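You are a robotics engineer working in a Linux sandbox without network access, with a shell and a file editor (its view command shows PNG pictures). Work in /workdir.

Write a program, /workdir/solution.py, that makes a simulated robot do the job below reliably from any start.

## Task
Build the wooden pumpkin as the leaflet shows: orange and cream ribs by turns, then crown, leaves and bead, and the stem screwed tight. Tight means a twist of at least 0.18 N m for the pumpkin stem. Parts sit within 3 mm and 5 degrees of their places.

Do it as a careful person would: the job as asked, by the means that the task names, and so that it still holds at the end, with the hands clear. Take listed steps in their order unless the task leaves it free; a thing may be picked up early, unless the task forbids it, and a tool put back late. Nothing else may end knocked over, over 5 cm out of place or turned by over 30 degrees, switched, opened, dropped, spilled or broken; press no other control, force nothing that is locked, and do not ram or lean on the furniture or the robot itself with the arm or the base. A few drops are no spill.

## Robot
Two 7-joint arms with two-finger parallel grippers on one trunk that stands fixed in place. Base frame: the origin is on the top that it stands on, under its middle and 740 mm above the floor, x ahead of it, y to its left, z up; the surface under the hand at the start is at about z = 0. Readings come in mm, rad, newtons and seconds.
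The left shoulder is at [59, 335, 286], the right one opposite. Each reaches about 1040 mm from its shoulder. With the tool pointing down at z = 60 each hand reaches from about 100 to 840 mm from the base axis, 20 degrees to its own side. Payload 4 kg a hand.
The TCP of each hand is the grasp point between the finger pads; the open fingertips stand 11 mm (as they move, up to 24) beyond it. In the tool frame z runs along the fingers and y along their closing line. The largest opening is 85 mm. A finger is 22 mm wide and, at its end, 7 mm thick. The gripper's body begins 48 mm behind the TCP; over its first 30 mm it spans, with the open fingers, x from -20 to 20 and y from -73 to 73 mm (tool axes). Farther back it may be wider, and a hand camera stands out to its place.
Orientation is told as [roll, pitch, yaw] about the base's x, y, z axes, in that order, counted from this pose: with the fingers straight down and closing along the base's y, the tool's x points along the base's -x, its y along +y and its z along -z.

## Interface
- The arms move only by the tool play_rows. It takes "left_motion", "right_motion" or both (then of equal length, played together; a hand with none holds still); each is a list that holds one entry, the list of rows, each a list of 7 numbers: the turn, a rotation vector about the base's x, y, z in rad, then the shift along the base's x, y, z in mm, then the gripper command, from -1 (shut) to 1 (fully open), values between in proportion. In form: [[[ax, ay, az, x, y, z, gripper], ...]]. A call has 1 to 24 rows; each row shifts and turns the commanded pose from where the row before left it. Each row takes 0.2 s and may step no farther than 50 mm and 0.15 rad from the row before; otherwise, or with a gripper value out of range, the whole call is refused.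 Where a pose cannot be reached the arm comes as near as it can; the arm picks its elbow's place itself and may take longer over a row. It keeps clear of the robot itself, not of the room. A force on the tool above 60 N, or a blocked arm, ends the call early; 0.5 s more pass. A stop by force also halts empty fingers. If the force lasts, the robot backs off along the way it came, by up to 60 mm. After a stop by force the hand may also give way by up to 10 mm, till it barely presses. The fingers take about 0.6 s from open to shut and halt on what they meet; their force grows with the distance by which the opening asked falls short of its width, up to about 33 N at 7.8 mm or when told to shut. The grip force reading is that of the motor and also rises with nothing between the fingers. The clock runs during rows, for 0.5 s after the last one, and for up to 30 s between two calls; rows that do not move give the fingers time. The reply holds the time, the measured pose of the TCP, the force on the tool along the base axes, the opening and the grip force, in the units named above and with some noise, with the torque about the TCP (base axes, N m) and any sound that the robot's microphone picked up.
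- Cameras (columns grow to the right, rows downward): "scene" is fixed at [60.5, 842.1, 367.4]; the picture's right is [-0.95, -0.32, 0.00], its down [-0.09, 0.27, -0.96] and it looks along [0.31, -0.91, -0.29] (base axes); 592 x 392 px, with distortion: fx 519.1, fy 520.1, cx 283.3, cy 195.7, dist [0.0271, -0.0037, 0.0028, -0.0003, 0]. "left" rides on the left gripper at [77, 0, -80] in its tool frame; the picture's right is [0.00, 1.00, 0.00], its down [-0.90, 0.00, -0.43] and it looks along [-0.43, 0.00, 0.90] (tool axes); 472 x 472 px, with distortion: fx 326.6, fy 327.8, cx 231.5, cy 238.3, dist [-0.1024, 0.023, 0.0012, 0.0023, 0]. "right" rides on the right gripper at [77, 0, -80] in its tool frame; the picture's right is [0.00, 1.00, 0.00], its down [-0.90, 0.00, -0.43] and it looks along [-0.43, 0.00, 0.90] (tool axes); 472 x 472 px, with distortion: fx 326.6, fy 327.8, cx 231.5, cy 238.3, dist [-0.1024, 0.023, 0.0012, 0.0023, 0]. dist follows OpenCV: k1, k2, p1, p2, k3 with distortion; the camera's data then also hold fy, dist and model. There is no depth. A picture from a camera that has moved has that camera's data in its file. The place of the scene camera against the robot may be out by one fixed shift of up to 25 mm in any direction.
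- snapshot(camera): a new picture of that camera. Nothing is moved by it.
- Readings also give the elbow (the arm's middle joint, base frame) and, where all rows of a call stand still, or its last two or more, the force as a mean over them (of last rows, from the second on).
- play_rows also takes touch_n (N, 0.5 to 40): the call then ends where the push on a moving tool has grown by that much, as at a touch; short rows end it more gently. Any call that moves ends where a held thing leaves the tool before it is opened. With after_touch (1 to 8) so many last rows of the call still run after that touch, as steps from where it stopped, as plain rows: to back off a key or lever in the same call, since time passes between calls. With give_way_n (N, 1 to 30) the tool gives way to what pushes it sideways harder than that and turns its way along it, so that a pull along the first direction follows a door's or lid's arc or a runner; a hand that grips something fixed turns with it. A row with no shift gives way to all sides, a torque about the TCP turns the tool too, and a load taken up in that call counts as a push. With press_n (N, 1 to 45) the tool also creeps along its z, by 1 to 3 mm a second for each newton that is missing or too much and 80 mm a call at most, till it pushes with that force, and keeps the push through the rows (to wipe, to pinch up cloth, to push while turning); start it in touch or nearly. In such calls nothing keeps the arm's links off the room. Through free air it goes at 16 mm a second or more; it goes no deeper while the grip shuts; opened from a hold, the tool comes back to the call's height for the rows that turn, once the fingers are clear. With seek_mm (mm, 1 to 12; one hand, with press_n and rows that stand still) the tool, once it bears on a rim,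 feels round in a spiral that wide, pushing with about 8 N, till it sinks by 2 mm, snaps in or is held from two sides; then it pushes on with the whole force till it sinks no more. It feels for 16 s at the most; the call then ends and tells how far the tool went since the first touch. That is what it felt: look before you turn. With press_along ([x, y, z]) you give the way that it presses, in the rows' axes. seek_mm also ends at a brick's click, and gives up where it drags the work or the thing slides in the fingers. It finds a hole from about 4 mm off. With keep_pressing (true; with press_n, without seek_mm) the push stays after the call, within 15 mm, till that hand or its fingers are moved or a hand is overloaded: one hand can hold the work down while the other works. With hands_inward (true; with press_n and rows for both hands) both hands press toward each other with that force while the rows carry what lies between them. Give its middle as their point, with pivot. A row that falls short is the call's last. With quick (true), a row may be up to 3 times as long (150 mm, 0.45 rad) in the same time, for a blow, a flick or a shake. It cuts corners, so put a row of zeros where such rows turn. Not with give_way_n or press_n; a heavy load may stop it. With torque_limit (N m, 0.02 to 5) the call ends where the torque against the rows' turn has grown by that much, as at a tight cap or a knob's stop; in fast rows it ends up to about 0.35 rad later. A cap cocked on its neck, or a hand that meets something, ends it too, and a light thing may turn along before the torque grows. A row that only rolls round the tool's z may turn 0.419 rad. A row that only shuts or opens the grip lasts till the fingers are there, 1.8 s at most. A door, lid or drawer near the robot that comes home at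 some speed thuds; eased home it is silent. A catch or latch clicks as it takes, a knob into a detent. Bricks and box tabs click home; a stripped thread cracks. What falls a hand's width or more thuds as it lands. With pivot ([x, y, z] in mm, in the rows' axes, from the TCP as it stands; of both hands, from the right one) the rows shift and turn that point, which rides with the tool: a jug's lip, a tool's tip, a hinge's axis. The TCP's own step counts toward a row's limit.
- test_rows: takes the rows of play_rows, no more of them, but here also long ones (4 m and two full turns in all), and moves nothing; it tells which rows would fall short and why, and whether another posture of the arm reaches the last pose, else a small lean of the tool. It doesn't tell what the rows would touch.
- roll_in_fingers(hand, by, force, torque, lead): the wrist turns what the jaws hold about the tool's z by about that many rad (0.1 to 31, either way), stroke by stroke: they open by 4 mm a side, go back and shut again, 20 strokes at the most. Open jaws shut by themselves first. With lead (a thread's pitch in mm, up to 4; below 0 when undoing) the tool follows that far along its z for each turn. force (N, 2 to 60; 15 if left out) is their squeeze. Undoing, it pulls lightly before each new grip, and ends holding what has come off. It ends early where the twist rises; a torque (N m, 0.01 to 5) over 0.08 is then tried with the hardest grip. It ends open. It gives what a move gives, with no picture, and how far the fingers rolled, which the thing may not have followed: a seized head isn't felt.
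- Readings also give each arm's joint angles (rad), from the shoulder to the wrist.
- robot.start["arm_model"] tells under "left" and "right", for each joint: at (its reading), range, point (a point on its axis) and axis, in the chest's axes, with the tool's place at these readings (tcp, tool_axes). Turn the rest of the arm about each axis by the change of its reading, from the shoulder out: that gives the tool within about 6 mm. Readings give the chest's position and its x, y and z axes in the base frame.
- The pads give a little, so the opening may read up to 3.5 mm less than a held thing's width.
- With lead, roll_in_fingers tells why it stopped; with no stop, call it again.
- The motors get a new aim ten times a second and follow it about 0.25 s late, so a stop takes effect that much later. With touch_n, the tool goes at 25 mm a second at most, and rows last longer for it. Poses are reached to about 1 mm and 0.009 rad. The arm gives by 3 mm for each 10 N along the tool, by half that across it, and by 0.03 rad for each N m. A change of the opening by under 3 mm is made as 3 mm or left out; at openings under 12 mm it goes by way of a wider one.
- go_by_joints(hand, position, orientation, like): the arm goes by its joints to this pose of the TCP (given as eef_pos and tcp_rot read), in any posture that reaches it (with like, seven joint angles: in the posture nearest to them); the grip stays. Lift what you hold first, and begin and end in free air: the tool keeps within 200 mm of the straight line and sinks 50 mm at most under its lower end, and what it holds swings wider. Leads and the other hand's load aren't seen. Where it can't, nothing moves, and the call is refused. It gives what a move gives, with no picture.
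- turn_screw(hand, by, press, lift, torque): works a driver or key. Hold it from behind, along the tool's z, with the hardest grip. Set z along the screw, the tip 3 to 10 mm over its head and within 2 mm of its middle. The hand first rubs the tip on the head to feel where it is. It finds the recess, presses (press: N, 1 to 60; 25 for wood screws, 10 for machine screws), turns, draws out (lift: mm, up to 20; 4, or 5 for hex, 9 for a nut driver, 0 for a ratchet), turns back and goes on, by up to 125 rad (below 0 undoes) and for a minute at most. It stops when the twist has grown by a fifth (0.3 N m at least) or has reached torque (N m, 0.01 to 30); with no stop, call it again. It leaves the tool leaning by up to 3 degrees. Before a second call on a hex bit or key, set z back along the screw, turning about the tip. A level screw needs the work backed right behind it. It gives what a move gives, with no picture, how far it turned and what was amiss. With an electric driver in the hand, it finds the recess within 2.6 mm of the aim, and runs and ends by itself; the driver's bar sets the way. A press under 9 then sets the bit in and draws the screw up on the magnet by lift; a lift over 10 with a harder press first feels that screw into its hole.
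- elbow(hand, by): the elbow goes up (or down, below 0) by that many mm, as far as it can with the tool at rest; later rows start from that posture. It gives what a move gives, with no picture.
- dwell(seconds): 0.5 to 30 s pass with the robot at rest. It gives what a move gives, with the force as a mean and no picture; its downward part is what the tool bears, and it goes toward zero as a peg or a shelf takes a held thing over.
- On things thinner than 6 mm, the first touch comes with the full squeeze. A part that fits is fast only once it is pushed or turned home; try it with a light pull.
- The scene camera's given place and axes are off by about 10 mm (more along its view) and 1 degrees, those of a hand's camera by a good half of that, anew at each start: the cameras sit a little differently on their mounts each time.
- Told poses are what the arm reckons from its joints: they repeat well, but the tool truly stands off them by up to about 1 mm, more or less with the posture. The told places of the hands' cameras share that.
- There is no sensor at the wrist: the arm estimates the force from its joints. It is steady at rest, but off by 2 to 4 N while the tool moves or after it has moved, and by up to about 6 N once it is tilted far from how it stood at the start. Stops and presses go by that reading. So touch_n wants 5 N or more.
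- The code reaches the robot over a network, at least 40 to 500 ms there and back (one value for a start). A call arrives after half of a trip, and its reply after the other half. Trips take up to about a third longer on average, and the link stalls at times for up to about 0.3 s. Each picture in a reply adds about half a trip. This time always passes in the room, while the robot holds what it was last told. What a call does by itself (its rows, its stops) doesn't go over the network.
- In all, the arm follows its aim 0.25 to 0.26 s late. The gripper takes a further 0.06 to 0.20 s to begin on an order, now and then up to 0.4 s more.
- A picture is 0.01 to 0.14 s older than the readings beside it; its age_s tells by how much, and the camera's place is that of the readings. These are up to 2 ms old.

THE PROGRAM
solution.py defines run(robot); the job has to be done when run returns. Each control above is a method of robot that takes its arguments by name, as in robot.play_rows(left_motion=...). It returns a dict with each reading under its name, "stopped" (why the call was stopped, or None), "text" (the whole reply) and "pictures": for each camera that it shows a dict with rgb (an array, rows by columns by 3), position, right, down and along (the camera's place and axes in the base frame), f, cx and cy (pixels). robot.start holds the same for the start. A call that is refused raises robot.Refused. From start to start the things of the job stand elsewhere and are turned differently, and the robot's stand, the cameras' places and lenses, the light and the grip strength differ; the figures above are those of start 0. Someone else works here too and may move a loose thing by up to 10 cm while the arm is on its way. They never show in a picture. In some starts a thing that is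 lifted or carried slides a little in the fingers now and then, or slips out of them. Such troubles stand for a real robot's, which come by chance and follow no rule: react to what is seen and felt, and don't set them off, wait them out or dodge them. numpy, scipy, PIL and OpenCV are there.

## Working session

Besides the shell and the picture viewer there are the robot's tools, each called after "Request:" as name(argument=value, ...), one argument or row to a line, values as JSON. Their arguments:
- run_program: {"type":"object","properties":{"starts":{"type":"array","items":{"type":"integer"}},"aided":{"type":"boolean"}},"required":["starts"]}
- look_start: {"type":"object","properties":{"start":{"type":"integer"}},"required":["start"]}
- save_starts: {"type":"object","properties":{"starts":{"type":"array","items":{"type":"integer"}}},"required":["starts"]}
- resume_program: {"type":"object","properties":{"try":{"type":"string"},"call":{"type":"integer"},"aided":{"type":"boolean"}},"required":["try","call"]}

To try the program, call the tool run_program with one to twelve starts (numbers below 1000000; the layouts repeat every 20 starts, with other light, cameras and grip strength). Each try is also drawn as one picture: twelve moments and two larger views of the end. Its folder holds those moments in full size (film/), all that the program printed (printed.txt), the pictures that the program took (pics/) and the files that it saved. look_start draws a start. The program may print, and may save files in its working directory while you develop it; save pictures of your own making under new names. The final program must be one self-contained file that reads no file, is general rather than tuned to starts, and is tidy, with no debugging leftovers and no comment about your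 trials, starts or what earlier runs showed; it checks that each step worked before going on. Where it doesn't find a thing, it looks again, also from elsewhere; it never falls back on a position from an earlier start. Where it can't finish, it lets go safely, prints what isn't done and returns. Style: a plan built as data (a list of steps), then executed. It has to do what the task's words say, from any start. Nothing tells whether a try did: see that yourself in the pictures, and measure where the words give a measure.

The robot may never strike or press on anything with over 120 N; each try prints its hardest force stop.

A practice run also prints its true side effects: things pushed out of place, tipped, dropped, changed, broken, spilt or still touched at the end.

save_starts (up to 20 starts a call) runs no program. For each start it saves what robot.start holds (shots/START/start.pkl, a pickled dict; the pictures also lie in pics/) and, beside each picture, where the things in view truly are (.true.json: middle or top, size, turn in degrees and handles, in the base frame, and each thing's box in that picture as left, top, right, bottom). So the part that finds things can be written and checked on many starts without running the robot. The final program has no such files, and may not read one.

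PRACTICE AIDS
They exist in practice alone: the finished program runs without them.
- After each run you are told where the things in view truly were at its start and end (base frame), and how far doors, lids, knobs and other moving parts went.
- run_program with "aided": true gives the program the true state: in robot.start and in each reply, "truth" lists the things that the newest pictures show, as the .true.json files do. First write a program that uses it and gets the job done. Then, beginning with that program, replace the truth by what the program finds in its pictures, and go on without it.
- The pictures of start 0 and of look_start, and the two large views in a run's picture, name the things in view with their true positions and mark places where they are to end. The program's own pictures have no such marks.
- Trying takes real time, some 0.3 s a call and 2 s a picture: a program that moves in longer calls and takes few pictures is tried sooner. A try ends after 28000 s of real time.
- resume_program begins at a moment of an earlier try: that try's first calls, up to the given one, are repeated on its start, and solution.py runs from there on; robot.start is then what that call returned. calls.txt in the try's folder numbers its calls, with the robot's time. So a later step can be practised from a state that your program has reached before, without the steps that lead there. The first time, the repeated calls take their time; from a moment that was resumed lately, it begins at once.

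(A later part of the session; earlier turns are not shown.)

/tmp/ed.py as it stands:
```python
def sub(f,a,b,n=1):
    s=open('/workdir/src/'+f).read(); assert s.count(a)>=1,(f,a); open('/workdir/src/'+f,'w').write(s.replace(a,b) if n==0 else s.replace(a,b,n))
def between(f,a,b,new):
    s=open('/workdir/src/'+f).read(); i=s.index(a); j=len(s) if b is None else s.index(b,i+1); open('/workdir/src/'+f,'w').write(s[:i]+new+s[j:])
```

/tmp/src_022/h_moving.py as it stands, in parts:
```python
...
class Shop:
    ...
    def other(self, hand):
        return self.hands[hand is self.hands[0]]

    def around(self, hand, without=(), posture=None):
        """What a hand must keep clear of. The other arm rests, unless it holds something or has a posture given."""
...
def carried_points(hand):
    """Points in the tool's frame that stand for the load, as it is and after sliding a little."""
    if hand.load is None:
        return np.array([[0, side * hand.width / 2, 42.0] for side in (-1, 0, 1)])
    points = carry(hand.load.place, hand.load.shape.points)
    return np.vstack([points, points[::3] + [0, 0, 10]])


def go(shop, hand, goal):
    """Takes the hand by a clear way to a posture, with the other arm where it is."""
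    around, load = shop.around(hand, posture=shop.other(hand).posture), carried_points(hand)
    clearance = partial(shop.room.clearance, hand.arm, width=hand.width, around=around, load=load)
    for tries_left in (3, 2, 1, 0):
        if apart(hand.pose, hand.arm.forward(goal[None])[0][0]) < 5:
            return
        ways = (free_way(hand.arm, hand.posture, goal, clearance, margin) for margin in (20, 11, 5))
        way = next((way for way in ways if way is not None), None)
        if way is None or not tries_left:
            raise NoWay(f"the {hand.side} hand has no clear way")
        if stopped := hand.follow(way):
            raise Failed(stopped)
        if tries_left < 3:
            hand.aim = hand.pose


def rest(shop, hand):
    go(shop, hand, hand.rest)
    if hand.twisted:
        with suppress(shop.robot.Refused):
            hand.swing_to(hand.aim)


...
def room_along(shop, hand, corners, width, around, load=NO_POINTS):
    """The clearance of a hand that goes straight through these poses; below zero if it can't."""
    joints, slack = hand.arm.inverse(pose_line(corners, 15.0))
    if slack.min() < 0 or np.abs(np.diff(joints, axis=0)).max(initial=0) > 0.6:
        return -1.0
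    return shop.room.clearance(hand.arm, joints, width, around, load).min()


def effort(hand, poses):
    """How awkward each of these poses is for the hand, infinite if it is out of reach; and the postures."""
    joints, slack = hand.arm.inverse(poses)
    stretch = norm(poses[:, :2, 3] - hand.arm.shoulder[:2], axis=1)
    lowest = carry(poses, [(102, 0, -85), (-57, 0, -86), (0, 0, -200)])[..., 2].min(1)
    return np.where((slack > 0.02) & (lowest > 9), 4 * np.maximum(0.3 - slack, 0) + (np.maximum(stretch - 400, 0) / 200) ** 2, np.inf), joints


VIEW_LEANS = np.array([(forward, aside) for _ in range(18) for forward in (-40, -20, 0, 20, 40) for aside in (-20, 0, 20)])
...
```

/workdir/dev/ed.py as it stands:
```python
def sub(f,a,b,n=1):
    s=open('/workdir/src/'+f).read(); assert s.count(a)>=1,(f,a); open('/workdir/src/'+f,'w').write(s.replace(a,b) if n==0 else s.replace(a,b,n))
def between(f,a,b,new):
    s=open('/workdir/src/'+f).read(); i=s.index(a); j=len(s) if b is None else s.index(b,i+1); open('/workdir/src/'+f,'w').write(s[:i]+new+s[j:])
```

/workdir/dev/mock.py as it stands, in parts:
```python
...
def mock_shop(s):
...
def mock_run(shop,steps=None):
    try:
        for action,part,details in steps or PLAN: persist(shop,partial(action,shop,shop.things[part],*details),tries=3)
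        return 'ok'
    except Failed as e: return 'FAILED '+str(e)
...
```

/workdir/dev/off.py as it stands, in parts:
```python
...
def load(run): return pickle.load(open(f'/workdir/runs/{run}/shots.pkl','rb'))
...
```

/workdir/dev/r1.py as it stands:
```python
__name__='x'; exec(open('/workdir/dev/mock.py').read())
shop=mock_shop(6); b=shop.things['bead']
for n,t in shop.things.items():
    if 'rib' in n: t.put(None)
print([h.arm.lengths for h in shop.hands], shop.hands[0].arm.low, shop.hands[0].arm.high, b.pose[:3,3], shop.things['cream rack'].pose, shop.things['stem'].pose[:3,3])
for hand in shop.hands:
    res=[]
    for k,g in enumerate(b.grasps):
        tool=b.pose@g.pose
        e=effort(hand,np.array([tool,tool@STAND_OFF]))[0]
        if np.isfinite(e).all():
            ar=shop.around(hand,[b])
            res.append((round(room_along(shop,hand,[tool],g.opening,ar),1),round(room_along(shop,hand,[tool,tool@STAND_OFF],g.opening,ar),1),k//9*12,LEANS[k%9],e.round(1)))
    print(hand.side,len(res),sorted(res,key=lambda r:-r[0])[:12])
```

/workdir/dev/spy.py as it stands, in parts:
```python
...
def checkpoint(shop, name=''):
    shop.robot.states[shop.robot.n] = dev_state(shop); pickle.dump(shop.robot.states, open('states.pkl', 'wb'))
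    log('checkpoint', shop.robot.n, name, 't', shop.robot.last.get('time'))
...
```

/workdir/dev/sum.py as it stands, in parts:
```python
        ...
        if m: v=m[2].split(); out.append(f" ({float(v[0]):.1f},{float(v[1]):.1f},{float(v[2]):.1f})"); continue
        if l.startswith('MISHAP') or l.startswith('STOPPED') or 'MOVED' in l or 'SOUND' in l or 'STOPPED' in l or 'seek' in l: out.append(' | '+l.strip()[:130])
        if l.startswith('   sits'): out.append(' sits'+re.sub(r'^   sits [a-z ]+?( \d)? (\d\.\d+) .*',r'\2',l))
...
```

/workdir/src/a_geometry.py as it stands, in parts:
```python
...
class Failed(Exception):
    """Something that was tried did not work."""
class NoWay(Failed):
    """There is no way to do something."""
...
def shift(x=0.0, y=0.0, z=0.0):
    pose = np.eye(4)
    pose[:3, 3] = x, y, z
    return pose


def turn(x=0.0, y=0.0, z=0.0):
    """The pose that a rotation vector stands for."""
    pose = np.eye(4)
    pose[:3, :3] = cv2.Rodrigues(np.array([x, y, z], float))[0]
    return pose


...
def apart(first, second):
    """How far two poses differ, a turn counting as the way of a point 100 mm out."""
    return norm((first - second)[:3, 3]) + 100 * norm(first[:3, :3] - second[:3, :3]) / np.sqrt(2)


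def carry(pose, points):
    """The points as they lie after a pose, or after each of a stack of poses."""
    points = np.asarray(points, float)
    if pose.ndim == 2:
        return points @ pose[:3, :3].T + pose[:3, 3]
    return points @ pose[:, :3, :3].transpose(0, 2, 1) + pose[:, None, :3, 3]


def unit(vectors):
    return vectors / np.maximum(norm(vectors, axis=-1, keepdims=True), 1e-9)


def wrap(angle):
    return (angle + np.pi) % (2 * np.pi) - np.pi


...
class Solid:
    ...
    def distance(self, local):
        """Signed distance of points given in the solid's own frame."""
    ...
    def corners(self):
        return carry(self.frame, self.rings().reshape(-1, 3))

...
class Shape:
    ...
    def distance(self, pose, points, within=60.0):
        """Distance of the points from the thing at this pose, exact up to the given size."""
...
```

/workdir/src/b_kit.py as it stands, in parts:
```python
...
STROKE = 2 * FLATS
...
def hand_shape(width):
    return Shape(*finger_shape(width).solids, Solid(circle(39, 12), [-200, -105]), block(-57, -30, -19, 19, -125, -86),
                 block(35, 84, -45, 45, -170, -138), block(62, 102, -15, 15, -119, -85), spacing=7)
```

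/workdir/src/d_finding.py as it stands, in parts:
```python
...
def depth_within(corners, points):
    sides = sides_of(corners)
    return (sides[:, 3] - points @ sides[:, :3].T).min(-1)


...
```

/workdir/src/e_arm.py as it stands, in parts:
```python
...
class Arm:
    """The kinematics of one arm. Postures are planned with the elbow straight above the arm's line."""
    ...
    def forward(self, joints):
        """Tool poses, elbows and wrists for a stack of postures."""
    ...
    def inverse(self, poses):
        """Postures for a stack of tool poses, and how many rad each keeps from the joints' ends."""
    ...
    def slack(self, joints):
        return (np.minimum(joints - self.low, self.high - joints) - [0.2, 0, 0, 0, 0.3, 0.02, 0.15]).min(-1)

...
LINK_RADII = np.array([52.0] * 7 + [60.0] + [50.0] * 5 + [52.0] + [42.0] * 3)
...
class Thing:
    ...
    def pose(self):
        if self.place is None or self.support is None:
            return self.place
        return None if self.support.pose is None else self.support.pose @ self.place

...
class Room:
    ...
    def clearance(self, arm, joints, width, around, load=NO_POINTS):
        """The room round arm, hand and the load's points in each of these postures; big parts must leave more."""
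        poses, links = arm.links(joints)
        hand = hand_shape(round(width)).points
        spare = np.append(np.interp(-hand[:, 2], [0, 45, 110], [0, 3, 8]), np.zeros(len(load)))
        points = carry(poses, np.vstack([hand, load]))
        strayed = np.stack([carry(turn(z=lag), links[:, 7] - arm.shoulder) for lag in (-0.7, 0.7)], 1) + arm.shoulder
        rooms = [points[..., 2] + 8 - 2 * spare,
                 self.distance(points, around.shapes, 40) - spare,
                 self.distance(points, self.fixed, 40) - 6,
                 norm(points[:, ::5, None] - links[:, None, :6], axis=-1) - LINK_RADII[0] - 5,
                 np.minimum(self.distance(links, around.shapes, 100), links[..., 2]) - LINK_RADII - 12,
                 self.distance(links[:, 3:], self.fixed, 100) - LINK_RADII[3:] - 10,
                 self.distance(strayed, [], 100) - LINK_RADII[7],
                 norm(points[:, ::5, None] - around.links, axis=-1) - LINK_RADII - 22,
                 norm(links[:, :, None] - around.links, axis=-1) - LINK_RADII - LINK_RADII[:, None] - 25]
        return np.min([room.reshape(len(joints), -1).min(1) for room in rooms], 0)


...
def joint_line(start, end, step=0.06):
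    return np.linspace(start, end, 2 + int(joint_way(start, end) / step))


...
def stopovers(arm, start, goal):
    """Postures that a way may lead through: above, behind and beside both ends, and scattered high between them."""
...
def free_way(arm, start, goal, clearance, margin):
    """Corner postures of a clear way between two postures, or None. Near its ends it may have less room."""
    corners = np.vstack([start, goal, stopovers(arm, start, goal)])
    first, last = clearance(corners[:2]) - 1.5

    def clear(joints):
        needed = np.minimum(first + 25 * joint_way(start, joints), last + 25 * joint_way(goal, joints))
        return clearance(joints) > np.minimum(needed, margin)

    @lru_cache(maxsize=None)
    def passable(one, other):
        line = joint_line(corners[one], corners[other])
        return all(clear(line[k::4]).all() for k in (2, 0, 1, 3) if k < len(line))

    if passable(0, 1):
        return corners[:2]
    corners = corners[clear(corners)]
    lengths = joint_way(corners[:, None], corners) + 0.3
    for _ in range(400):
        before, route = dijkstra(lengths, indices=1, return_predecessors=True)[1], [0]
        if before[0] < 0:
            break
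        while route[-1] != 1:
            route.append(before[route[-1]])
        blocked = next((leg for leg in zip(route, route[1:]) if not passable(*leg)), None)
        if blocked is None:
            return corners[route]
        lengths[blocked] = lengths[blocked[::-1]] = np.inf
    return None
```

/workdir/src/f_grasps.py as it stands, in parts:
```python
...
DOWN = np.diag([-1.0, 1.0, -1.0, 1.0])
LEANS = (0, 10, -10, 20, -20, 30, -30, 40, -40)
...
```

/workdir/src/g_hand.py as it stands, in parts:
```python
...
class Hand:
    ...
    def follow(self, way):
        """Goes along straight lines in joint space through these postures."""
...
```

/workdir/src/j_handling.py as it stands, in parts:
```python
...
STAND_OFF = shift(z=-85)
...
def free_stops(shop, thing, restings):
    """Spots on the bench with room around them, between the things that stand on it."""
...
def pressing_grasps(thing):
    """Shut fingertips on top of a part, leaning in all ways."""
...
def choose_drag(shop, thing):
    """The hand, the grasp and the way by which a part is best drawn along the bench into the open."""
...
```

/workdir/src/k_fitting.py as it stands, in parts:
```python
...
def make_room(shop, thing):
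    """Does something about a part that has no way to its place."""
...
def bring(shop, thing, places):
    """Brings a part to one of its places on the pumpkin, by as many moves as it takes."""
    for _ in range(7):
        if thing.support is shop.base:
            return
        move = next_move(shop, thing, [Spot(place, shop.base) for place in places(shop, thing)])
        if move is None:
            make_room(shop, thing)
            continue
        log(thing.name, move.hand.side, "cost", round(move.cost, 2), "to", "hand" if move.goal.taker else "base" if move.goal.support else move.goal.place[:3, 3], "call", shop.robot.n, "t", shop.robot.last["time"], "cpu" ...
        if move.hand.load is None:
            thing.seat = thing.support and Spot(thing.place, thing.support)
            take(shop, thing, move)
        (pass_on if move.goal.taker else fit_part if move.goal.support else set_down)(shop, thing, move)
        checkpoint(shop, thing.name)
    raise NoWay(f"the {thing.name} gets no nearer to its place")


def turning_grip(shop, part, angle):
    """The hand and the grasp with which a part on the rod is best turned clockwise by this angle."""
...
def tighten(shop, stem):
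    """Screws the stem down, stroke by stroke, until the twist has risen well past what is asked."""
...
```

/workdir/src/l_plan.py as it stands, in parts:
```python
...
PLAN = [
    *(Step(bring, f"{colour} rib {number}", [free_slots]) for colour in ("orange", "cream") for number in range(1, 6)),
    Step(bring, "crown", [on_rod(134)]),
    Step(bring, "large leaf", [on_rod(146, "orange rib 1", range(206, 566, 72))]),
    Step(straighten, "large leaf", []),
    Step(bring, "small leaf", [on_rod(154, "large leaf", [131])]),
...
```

```bash
cd /workdir; export OMP_NUM_THREADS=1; cat dev/q4.py | head -30; cat >> dev/r1.py <<'E'
def terms(self, arm, joints, width, around):
        poses, links = arm.links(joints)
        hand = hand_shape(round(width)).points
        spare = np.interp(-hand[:, 2], [0, 45, 110], [0, 3, 8])
        points = carry(poses, hand)
        strayed = np.stack([carry(turn(z=lag), links[:, 7] - arm.shoulder) for lag in (-0.7, 0.7)], 1) + arm.shoulder
        rooms = [points[..., 2] + 8 - 2 * spare, self.distance(points, around.shapes, 40) - spare, self.distance(points, self.fixed, 40) - 6,
                 np.minimum(self.distance(links, around.shapes, 100), links[..., 2]) - LINK_RADII - 12,
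                 self.distance(strayed, [], 100) - LINK_RADII[7]]
        return np.array([room.min() for room in rooms]).round(1), hand[rooms[1].argmin()].round(), rooms[3].argmin()
for hand in shop.hands:
    out=[]
    for k,g in enumerate(b.grasps):
        tool=b.pose@g.pose; e,j=effort(hand,tool[None])
        if np.isfinite(e).all(): out.append((k//9*12,LEANS[k%9],*terms(shop.room,hand.arm,j,g.opening,shop.around(hand,[b]))))
    for o in sorted(out,key=lambda o:-o[2][:4].min())[:8]: print(hand.side,o)
E
timeout 100 python dev/r1.py | tail -16
```

```text
__name__='x'; exec(open('/workdir/dev/mock.py').read())
import inspect
src=open('/workdir/src/e_arm.py').read(); a=src.index('    def clearance'); b=src.index('def joint_way')
exec('class R2(Room):\n'+src[a:b].replace('def clearance','def terms').replace('return np.min([room.reshape(len(joints), -1).min(1) for room in rooms], 0)','return np.array([room.reshape(len(joints), -1).min(1) for room in rooms])'))
NAMES='floor hand-thing hand-trunk hand-ownarm link-thing link-trunk stray hand-other link-other'.split()
def emptied(s):
    shop=mock_shop(s)
    for n,t in shop.things.items():
        if 'rib' in n: t.put(None)
    return shop
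for s,name in [(5,'small leaf'),(10,'small leaf'),(17,'bead'),(18,'bead'),(6,'bead'),(19,'large leaf')]:
    shop=emptied(s); t=shop.things[name]; print(s,name,t.middle)
    for side in (0,12,24):
      out=[]
      for hand in shop.hands:
        G=[]
        if name=='bead': holds=[(0,radians(h),28) for h in range(0,360,12)]
        else:
            o=t.shape.solids[0].outline; w=o[o[:,1].argmax()]
            holds=[(-2,0,26),(w[0]-2,0,2*w[1]),(w[0]-2,.25,2*w[1]),(w[0]-2,-.25,2*w[1]),(t.shape.middle[0],np.pi/2,np.ptp(o[:,0]))]
        for x,h,w in holds:
          for lean in range(-70,71,10):
            for flip in FLIPS[:1 if name=='bead' else 2]:
              for sd in {side,-side}:
                g=edge_grasp(np.eye(4),x,0,h,w,lean,flip); c=shift(x,0,1+w/2*np.sin(radians(side)))@turn(z=h)
                G.append((c@turn(x=radians(sd))@inv(shift(x,0,1)@turn(z=h))@g.pose,w,(round(x),round(np.degrees(h)),lean,sd,flip is FLIPS[1])))
        P=t.pose@np.array([g[0] for g in G]); J,sl=hand.arm.inverse(P); ok=np.nonzero(sl>0)[0]; res=[]
        ar=shop.around(hand,[t])
        for k in ok:
            T=R2.terms(shop.room,hand.arm,J[k:k+1],min(85,G[k][1]+12),ar)[:,0]
left (0, -30, array([  12.1,   10.5,  182.2,    2.2, -168.4]), array([-19., -60., -37.]), np.int64(1))
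left (180, 30, array([  12.2,   10.5,  213.8,    2.2, -168.4]), array([ 19.,  60., -37.]), np.int64(1))
left (12, -30, array([  12.1,    1.9,  184.8,    9.5, -154.4]), array([-19., -65., -59.]), np.int64(1))
left (192, 30, array([  12.2,    1.9,  218.9,    9.5, -154.4]), array([ 19.,  65., -59.]), np.int64(1))
left (240, 10, array([ 11.9,  12.5, 272. ,   0.7, -98. ]), array([-53.,  19., -86.]), np.int64(1))
left (72, -10, array([ 11.9,   2.4, 274.6,   0.6, -92.8]), array([ 62., -15., -93.]), np.int64(1))
left (240, 20, array([ 12.8,   0.4, 267.3,  15. , -88.7]), array([-19.,  67., -83.]), np.int64(1))
left (228, 10, array([  11.9,    4.9,  272.7,    0.2, -103.6]), array([-19.,  70., -79.]), np.int64(1))
right (72, -20, array([ 12.8,  -1.8, 272.9,  50.1, 296.4]), array([  33.,  -20., -105.]), np.int64(8))
right (252, 20, array([ 12.8,  -1.8, 272.8,  50.1, 296.4]), array([ -33.,   20., -105.]), np.int64(8))
right (312, 20, array([ 12.8,  -5.7, 283.4,  54.4, 321.9]), array([ -57.,  -19., -108.]), np.int64(16))
right (324, 20, array([ 12.8,  -6.1, 278.7,  58.4, 320.2]), array([-19., -60., -85.]), np.int64(16))
right (144, -20, array([ 12.8,  -6.6, 314.5,  58.4, 320.2]), array([ 101.,   15., -119.]), np.int64(16))
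right (168, -40, array([ 11.5,  -7.3, 333.5,  43. , 349. ]), array([-17.,  71., -83.]), np.int64(16))
right (348, 40, array([ 11.4,  -7.3, 330.3,  43. , 349. ]), array([-11., -71., -83.]), np.int64(16))
right (228, 40, array([ 11.4,  -9.7, 242.8,  36.2, 279. ]), array([ 19.,  67., -83.]), np.int64(7))
```

```bash
cd /workdir; export OMP_NUM_THREADS=1; cat > dev/r2.py <<'E'
__name__='x'; exec(open('/workdir/dev/data.py').read())
import glob
rows=[]
for d in sorted(glob.glob('/workdir/runs/02[12]_*')):
    s=int(d.split('start')[1]); 
    try: calls=pickle.load(open(d+'/calls.pkl','rb'))
    except Exception: continue
    st=pickle.load(open(d+'/shots.pkl','rb'))[0]['read']
    for side in ('left','right'):
        arm=Arm(st['arm_model'][side],shift(*st['chest position']))
        for n,name,k,r in calls:
            if n<8 or side+'_motion' not in k: continue
            p=shift(*r[side+'_eef_pos']); p[:3,:3]=Rotation.from_euler('xyz',r[side+'_tcp_rot']).as_matrix()@DOWN[:3,:3]
            j=arm.inverse(p[None])[0]; _,e,w=arm.forward(j); e=e[0]-arm.shoulder; w=w[0]-arm.shoulder; E=np.array(r[side+'_elbow'])-arm.shoulder
            a=unit(w); e0=e-a*(e@a); E0=E-a*(E@a); sw=np.arctan2(np.cross(e0,E0)@a,e0@E0)
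            rows.append((s,side=='left',norm(w[:2]),j[0,1],norm(e0),norm(E-e),sw,wrap(np.arctan2(E[1],E[0])-j[0,0])))
R=np.array(rows); print(len(R))
for lo,hi in ((-1,0),(0,.15),(.15,.3),(.3,.5),(.5,.7),(.7,.9),(.9,1.1),(1.1,2)):
    m=(R[:,3]>=lo)&(R[:,3]<hi)
    if m.any(): print(lo,hi,m.sum(),'radius',R[m,4].mean().round(),'dist q50,q95,q99,max',np.quantile(R[m,5],[.5,.95,.99,1]).round(),'swivel',np.quantile(abs(R[m,6]),[.5,.95,.99,1]).round(2),'lag',np.quantile(abs(R[m,7]),[.5,.95,.99,1]).round(2))
E
timeout 200 python dev/r2.py
```

```text
6183
-1 0 1151 radius 283.0 dist q50,q95,q99,max [ 32. 251. 373. 400.] swivel [0.11 0.9  1.31 1.58] lag [2.33 3.04 3.13 3.14]
0 0.15 1164 radius 295.0 dist q50,q95,q99,max [ 11. 112. 235. 404.] swivel [0.04 0.36 0.93 1.41] lag [0.41 1.35 1.45 1.63]
0.15 0.3 1471 radius 298.0 dist q50,q95,q99,max [ 34. 210. 278. 405.] swivel [0.11 0.71 1.   1.41] lag [0.34 0.91 1.03 1.06]
0.3 0.5 1277 radius 279.0 dist q50,q95,q99,max [ 60. 162. 195. 426.] swivel [0.22 0.61 0.7  1.58] lag [0.34 0.73 0.83 0.88]
0.5 0.7 716 radius 250.0 dist q50,q95,q99,max [ 42. 175. 292. 430.] swivel [0.16 0.7  1.36 1.57] lag [0.17 0.56 0.75 0.82]
0.7 0.9 261 radius 219.0 dist q50,q95,q99,max [ 49. 165. 232. 274.] swivel [0.23 0.74 0.98 1.14] lag [0.17 0.47 0.64 0.65]
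0.9 1.1 92 radius 186.0 dist q50,q95,q99,max [ 51. 271. 284. 284.] swivel [0.27 1.13 1.13 1.14] lag [0.14 0.62 0.63 0.63]
1.1 2 51 radius 158.0 dist q50,q95,q99,max [ 70. 252. 262. 262.] swivel [0.63 1.08 1.09 1.09] lag [0.17 0.58 0.61 0.61]
```

```bash
cd /workdir; export OMP_NUM_THREADS=1; cat > dev/r3.py <<'E'
exec(open('/workdir/dev/r1.py').read().split("print([h.arm")[0]); src=open('/workdir/dev/r1.py').read(); exec(src[src.index('def terms'):src.index("for hand in shop.hands:\n    out")])
G=pressing_grasps(b); hand=shop.hands[1]; out=[]
for k,g in enumerate(G):
    tool=b.pose@g.pose; e,j=effort(hand,tool[None])
    if np.isfinite(e).all(): out.append((k//15*20,VIEW_LEANS[k],round(room_along(shop,hand,[tool,tool@STAND_OFF],0,shop.around(hand,[b])),1),*terms(shop.room,hand.arm,j,0,shop.around(hand,[b]))))
print(len(out))
for o in sorted(out,key=lambda o:-o[2])[:12]: print(o)
print(make_room.__name__, choose_drag(shop,b))
E
timeout 100 python dev/r3.py 2>&1| tail -16
```

```text
(180, array([20,  0]), np.float64(-8.3), array([ 23.6,  -8.3, 283. ,  42.7, 303.6]), array([-53.,  19., -86.]), np.int64(13))
(120, array([-20, -20]), np.float64(-8.8), array([ 23.2,  -8.8, 328. ,  60.5, 339.1]), array([-19.,  63., -65.]), np.int64(16))
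(300, array([20, 20]), np.float64(-8.8), array([ 23.1,  -8.8, 302.4,  60.4, 339.1]), array([ 19., -63., -65.]), np.int64(16))
(140, array([  0, -20]), np.float64(-9.2), array([ 22.2,  -3.4, 307.7,  65.7, 325.5]), array([-19.,  61., -68.]), np.int64(16))
(320, array([ 0, 20]), np.float64(-9.2), array([ 22.2,  -3.4, 295.2,  65.7, 325.5]), array([ 19., -61., -68.]), np.int64(16))
(200, array([20,  0]), np.float64(-10.1), array([ 23.6, -10.1, 289.4,  62.1, 316.7]), array([-57.,  -5., -86.]), np.int64(8))
(160, array([40,  0]), np.float64(-10.4), array([ 22.5, -10.2, 263.6,  50.5, 294. ]), array([ -9.,  64., -66.]), np.int64(10))
(340, array([-40,   0]), np.float64(-10.4), array([ 22.5, -10.2, 243.7,  50.5, 294. ]), array([  9., -64., -66.]), np.int64(10))
(220, array([20,  0]), np.float64(-10.5), array([ 23.6, -10.5, 293.4,  64.7, 323.9]), array([-56., -19., -86.]), np.int64(16))
Traceback (most recent call last):
  File "/workdir/dev/r3.py", line 8, in <module>
    print(make_room.__name__, choose_drag(shop,b))
                              ~~~~~~~~~~~^^^^^^^^
  File "/workdir/src/j_handling.py", line 186, in choose_drag
    raise NoWay(f"no hand can get at the {thing.name}")
x.NoWay: no hand can get at the bead
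```

```bash
cd /workdir; export OMP_NUM_THREADS=1; python - <<'E'
exec(open('/workdir/dev/ed.py').read())
sub('e_arm.py',"""        strayed = np.stack([carry(turn(z=lag), links[:, 7] - arm.shoulder) for lag in (-0.7, 0.7)], 1) + arm.shoulder
""","""        elbow, wrist = links[:, 7] - arm.shoulder, links[:, 13] - arm.shoulder
        stray = np.minimum(0.62 * norm(elbow[:, :2], axis=1), 0.75 * norm(np.cross(elbow, unit(wrist)), axis=1))
""")
sub('e_arm.py',"self.distance(strayed, [], 100) - LINK_RADII[7],","self.distance(links[:, 7], [], 0) - stray - LINK_RADII[7],")
E
cat > dev/r4.py <<'E'
__name__='x'; exec(open('/workdir/dev/mock.py').read())
import traceback
shop=mock_shop(17); print(mock_run(shop,PLAN[:-1]))
try: tighten(shop,shop.things['stem'])
except Failed: traceback.print_exc()
for h in shop.hands: print(h.side,h.pose[:3,3],h.posture,h.rest,h.width, shop.room.clearance(h.arm,np.array([h.posture,h.rest]),h.width,shop.around(h,posture=shop.other(h).posture),carried_points(h)))
h,g=turning_grip(shop,shop.things['stem'],STROKE); p=shop.things['stem'].pose@g.pose@STAND_OFF; j=h.arm.inverse(p[None]); print(h.side,p,j, shop.room.clearance(h.arm,j[0],h.width,shop.around(h),carried_points(h)))
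E
(timeout 250 python dev/mock.py 6 | tail -12) & timeout 200 python dev/r4.py; wait
```

```text
6 ok 18 s sim 497 | o1L0.6 o2L0.76 o3R0.93 o4R0.27 o5R0.29 c1R2.89 c2R2.51 c3R2.21 c4R2.34 c5R3.19 crownR0.79 largeR7.39 smallR6.38 <NOTE drag bead left 1.0 [74.25 74.25  0.  ] call 0> beadL10.31 stemR13.84>[ 250. -250.    0.] stemL2.74
FAILED the left hand has no clear way
left [ 165.65 -187.9    86.7 ] [-1.12  1.32  0.    0.58 -0.48  1.96 -0.61] [ 1.05 -0.1  -0.    1.56 -0.    1.68  1.57] 44 [29.21 97.34]
right [ 320.99 -260.11  430.  ] [ 0.26 -0.1  -0.    1.56  0.    1.68 -1.57] [ 0.26 -0.1  -0.    1.56  0.    1.68 -1.57] 26 [6.73 6.73]
left [[   1.     -0.      0.    100.  ]
 [   0.     -1.      0.   -150.  ]
 [   0.      0.     -1.    133.05]
 [   0.      0.      0.      1.  ]] (array([[-1.49,  0.59,  0.  ,  1.64,  0.  ,  0.91, -1.49]]), array([0.69])) [34.02]Traceback (most recent call last):
  File "/workdir/dev/r4.py", line 4, in <module>
    try: tighten(shop,shop.things['stem'])
         ~~~~~~~^^^^^^^^^^^^^^^^^^^^^^^^^^
  File "/workdir/src/k_fitting.py", line 266, in tighten
    close_on(shop, stem, hand, grasp)
    ~~~~~~~~^^^^^^^^^^^^^^^^^^^^^^^^^
  File "<string>", line 14, in close_on
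  File "/workdir/src/k_fitting.py", line 18, in close_on
    if arrived := approach(shop, thing, hand, grasp):
                  ~~~~~~~~^^^^^^^^^^^^^^^^^^^^^^^^^^
  File "/workdir/src/k_fitting.py", line 8, in approach
    travel(shop, hand, thing.pose @ grasp.pose @ STAND_OFF)
    ~~~~~~^^^^^^^^^^^^^^^^^^^^^^^^^^^^^^^^^^^^^^^^^^^^^^^^^
  File "/workdir/src/h_moving.py", line 97, in travel
    go(shop, hand, hand.arm.inverse(pose[None])[0][0])
    ~~^^^^^^^^^^^^^^^^^^^^^^^^^^^^^^^^^^^^^^^^^^^^^^^^
  File "/workdir/src/h_moving.py", line 76, in go
    raise NoWay(f"the {hand.side} hand has no clear way")
x.NoWay: the left hand has no clear way
```

```bash
cd /workdir; export OMP_NUM_THREADS=1; python - <<'E'
exec(open('/workdir/dev/ed.py').read())
between('h_moving.py','def go(shop, hand, goal):','def rest(shop',"""def go(shop, hand, goal):
    \"\"\"Takes the hand by a clear way to a posture, with the other arm where it is; if need be, by way of its rest.\"\"\"
    around, load = shop.around(hand, posture=shop.other(hand).posture), carried_points(hand)
    clearance = partial(shop.room.clearance, hand.arm, width=hand.width, around=around, load=load)
    for tries_left in (3, 2, 1, 0):
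        if apart(hand.pose, hand.arm.forward(goal[None])[0][0]) < 5:
            return
        routes = ([free_way(hand.arm, *leg, clearance, margin) for leg in zip(stops, stops[1:])]
                  for stops in ([hand.posture, goal], [hand.posture, hand.rest, goal]) for margin in (20, 11, 5))
        legs = next((legs for legs in routes if all(legs)), None)
        if legs is None or not tries_left:
            raise NoWay(f"the {hand.side} hand has no clear way")
        if stopped := hand.follow(sum(legs, [])):
            raise Failed(stopped)
        if tries_left < 3:
            hand.aim = hand.pose


""")
sub('e_arm.py',"        return corners[:2]\n","        return [start, goal]\n")
sub('e_arm.py',"            return corners[route]\n","            return list(corners[route])\n")
E
timeout 200 python dev/r4.py 2>&1 | head -3
```

```text
Traceback (most recent call last):
  File "/workdir/dev/r4.py", line 4, in <module>
    try: tighten(shop,shop.things['stem'])
```

```bash
cd /workdir; export OMP_NUM_THREADS=1; cat > dev/r4.py <<'E'
__name__='x'; exec(open('/workdir/dev/mock.py').read())
import traceback
_go=go
def go(shop,hand,goal):
    try: _go(shop,hand,goal)
    except NoWay:
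        traceback.print_stack(limit=5)
        around, load = shop.around(hand, posture=shop.other(hand).posture), carried_points(hand)
        print(hand.side,hand.posture,goal,hand.load and hand.load.name,hand.arm.forward(goal[None])[0][0]); print(shop.room.clearance(hand.arm,joint_line(hand.posture,goal,0.2),hand.width,around,load).round()); raise
shop=mock_shop(17); print(mock_run(shop,PLAN[:-1]))
E
timeout 200 python dev/r4.py 2>&1 | head -30
```

```text
  File "<string>", line 14, in close_on
  File "/workdir/src/k_fitting.py", line 18, in close_on
    if arrived := approach(shop, thing, hand, grasp):
  File "/workdir/src/k_fitting.py", line 8, in approach
    travel(shop, hand, thing.pose @ grasp.pose @ STAND_OFF)
  File "/workdir/src/h_moving.py", line 98, in travel
    go(shop, hand, hand.arm.inverse(pose[None])[0][0])
  File "/workdir/dev/r4.py", line 7, in go
    traceback.print_stack(limit=5)
left [-1.12  1.32  0.    0.58 -0.48  1.96 -0.61] [-1.49  0.59  0.    1.64  0.    0.91 -0.44] None [[   0.5    -0.87    0.    100.03]
 [  -0.87   -0.5    -0.   -150.01]
 [   0.     -0.     -1.    133.05]
 [   0.      0.      0.      1.  ]]
[29. 13. -0. -9. -4.  6. 22. 25. 27. 32. 34. 34.]
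FAILED the left hand has no clear way
```

```bash
cd /workdir; export OMP_NUM_THREADS=1; python - <<'E'
exec(open('/workdir/dev/ed.py').read())
between('e_arm.py','def stopovers(','    poses, _, wrists','''def stopovers(arm, start, goal):
    """Postures that a way may lead through: round both ends, near the line between them and high over it."""
''')
between('e_arm.py','    chance = np.random.default_rng(0)','def free_way','''    chance = np.random.default_rng(0).uniform(size=(60, 7))
    high = start + (goal - start) * chance[:, :1]
    near = high[::2] + (chance[1::2] - 0.5) * [0.5, 0.5, 0, 0.5, 0.5, 0.5, 0.8]
    high[:, 0] += 1.4 * (chance[:, 1] - 0.5)
    high[:, 1] = chance[:, 2] * 0.9 - 0.3
    high[:, 3] = 1.1 + 0.9 * chance[:, 3] - 0.8 * high[:, 1]
    high[:, 4] *= chance[:, 4]
    high[:, 5] = np.minimum(np.pi - high[:, 1] - high[:, 3], 1.9)
    high[:, 6] = start[6] + (goal - start)[6] * chance[:, 6]
    return np.vstack([joints[slack > 0], near[arm.slack(near) > 0], high[arm.slack(high) > 0]])


''')
E
timeout 200 python dev/r4.py 2>&1 | head -30
python - <<'E'
exec(open('/workdir/dev/ed.py').read())
between('j_handling.py','def free_stops(','    costs, room = crowding','''def free_stops(shop, thing, restings):
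    """Spots on the bench with room around them."""
    points = np.array([(x, y, 5.0) for x in range(-100, 700, 50) for y in range(-600, 601, 50)])
    points = points[depth_within(shop.room.bench, points) > 110]
''')
E
(timeout 550 python dev/mock.py 0 1 2 3 4 5 6 7 8 9 >/tmp/m1 2>&1) & timeout 550 python dev/mock.py 10 11 12 13 14 15 16 17 18 19 >/tmp/m2 2>&1; wait; cat /tmp/m1 /tmp/m2 | sed 's/o1[LR].*c5/c5/'
```

```text
ok
0 ok 12 s sim 476 | c5R1.43 crownL1.32 largeL2.21 smallR2.01 beadR3.94 stemR2.72>[ 419.44 -411.22   14.57] stemL10.81>[600. 350.   0.] stemL1.02
1 ok 9 s sim 459 | c5L2.43 crownL4.69 largeL0.94 smallR4.64 beadR2.91 stemR4.49>[ 550. -350.    0.] stemR0.69
2 ok 9 s sim 455 | c5R2.19 crownR0.99 largeL1.55 smallR5.39 beadR3.2 stemR4.95>[ 500. -450.    0.] stemR0.97
3 ok 8 s sim 460 | c5L4.06 crownR1.15 largeL4.81 smallR3.25 beadR1.17 stemR5.68>[ 600. -350.    0.] stemR1.06
4 ok 133 s sim 470 | c5R2.12 crownL4.04 largeL1.02 smallL5.63 beadR2.91 stemR5.33>[ 450. -500.    0.] stemR0.51
5 ok 11 s sim 462 | c5L2.07 crownL0.77 largeL1.63 <NOTE drag small left 0.0 [  27.18 -101.42    0.  ] call 0> smallL2.4 beadL0.6 stemR5.88>[ 450. -150.    0.] stemL2.69
6 ok 27 s sim 486 | c5R3.19 crownR0.79 largeR7.39 smallR6.38 <NOTE drag bead left 1.0 [74.25 74.25  0.  ] call 0> beadL10.31 stemR12.51>[ 500. -300.    0.] stemR0.28
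7 ok 13 s sim 482 | c5R7.48 crownR2.64 largeR1.44 smallR1.66 beadR3.78 stemR6.93>[ 469.44 -261.22   14.57] stemR6.05>[ 400. -150.    0.] stemR0.63
8 ok 12 s sim 471 | c5R4.17 crownL2.71 largeL1.33 smallL1.58 beadL1.03 stemR4.95>[ 500. -150.    0.] stemR1.9
9 ok 9 s sim 492 | c5L8.17 crownL1.72 largeL1.74 smallL5.89 beadL0.96 stemL1.47>[ 319.44 -161.22   14.57] stemL4.89>[ 300. -150.    0.] stemL1.32
10 ok 15 s sim 466 | c5L2.91 crownL0.36 largeL3.4 <NOTE drag small right 0.0 [-52.5   90.93   0.  ] call 0> smallR2.9 beadL1.38 stemL5.06>[ 150. -150.    0.] stemL0.67
11 ok 13 s sim 498 | c5R6.73 crownL2.76 largeL1.42 smallR5.12 beadR1.36 stemR2.95>[ 419.44 -411.22   14.57] stemL14.29>[ 600. -300.    0.] stemR1.75
12 ok 12 s sim 476 | c5L6.77 crownL1.65 largeR4.97 smallR0.81 beadR1.61 stemR8.66>[300. 300.   0.] stemR2.95
13 ok 7 s sim 452 | c5L1.51 crownL0.71 largeL1.99 smallL0.57 beadL0.5 stemR4.29>[ 500. -150.    0.] stemL3.25
14 ok 8 s sim 478 | c5R1.15 crownR1.35 largeL1.84 smallR17.27>[ 600. -300.    0.] smallR1.03 beadR0.68 stemR4.8>[ 550. -350.    0.] stemR0.65
15 ok 15 s sim 456 | c5R1.56 crownL8.81 largeR2.72 smallR1.32 beadR1.57 stemR10.42>[400. -50.   0.] stemR0.31
16 ok 7 s sim 450 | c5L2.98 crownL1.18 largeL1.22 smallL1.3 beadL0.65 stemR4.27>[ 500. -150.    0.] stemR1.45
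17 ok 25 s sim 507 | c5L1.42 crownL0.54 largeL2.95 smallR4.69 <NOTE drag bead right 0.0 [ 52.5  -90.93   0.  ] call 0> beadL1.64 stemL2.03>[ 150.   -172.45   14.57] stemR11.34>[300. 500.   0.] stemL1.9
18 ok 28 s sim 507 | c5L2.0 crownL0.68 largeL6.64 smallL4.36 <NOTE drag bead right 0.0 [ 35.   -60.62   0.  ] call 0> beadL1.55 stemL1.77>[ 150.   -172.45   14.57] stemR11.34>[300. 500.   0.] stemL1.87
19 ok 31 s sim 553 | c5R3.42 crownL2.65 <NOTE drag large right 1.0 [-90.93 -52.5    0.  ] call 0> largeL2.86 smallR12.54 beadR6.3 <NOTE drag stem left 1.0 [ 27.18 101.42   0.  ] call 0> stemL8.64>[ 372.45 -200.     14.57] stemL6.9>[300. -50.   0.] stemL0.77
```

```bash
cd /workdir; export OMP_NUM_THREADS=1; python - <<'E'
exec(open('/workdir/dev/ed.py').read())
sub('k_fitting.py','''    for _ in range(7):
        if thing.support is shop.base:
            return
        move =''','''    for moves in itertools.count():
        if thing.support is shop.base:
            return
        if moves == 8:
            raise NoWay(f"the {thing.name} gets no nearer to its place")
        move =''')
sub('k_fitting.py','''        checkpoint(shop, thing.name)
    raise NoWay(f"the {thing.name} gets no nearer to its place")
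''','''        checkpoint(shop, thing.name)
''')
sub('../dev/sum.py',"if l.startswith('MISHAP')","if l.startswith(('MISHAP','NOTE'))")
E
timeout 100 python dev/mock.py 13 | cut -c1-100; sh dev/build.sh dev/spy.py; python -m pyflakes solution.py 2>/dev/null | head; cp -r src /tmp/src_023
```

```text
13 ok 8 s sim 452 | o1L0.93 o2L0.58 o3L0.43 o4L0.85 o5L1.33 c1L0.29 c2L0.32 c3L0.55 c4L0.95 c5L1.51 
```

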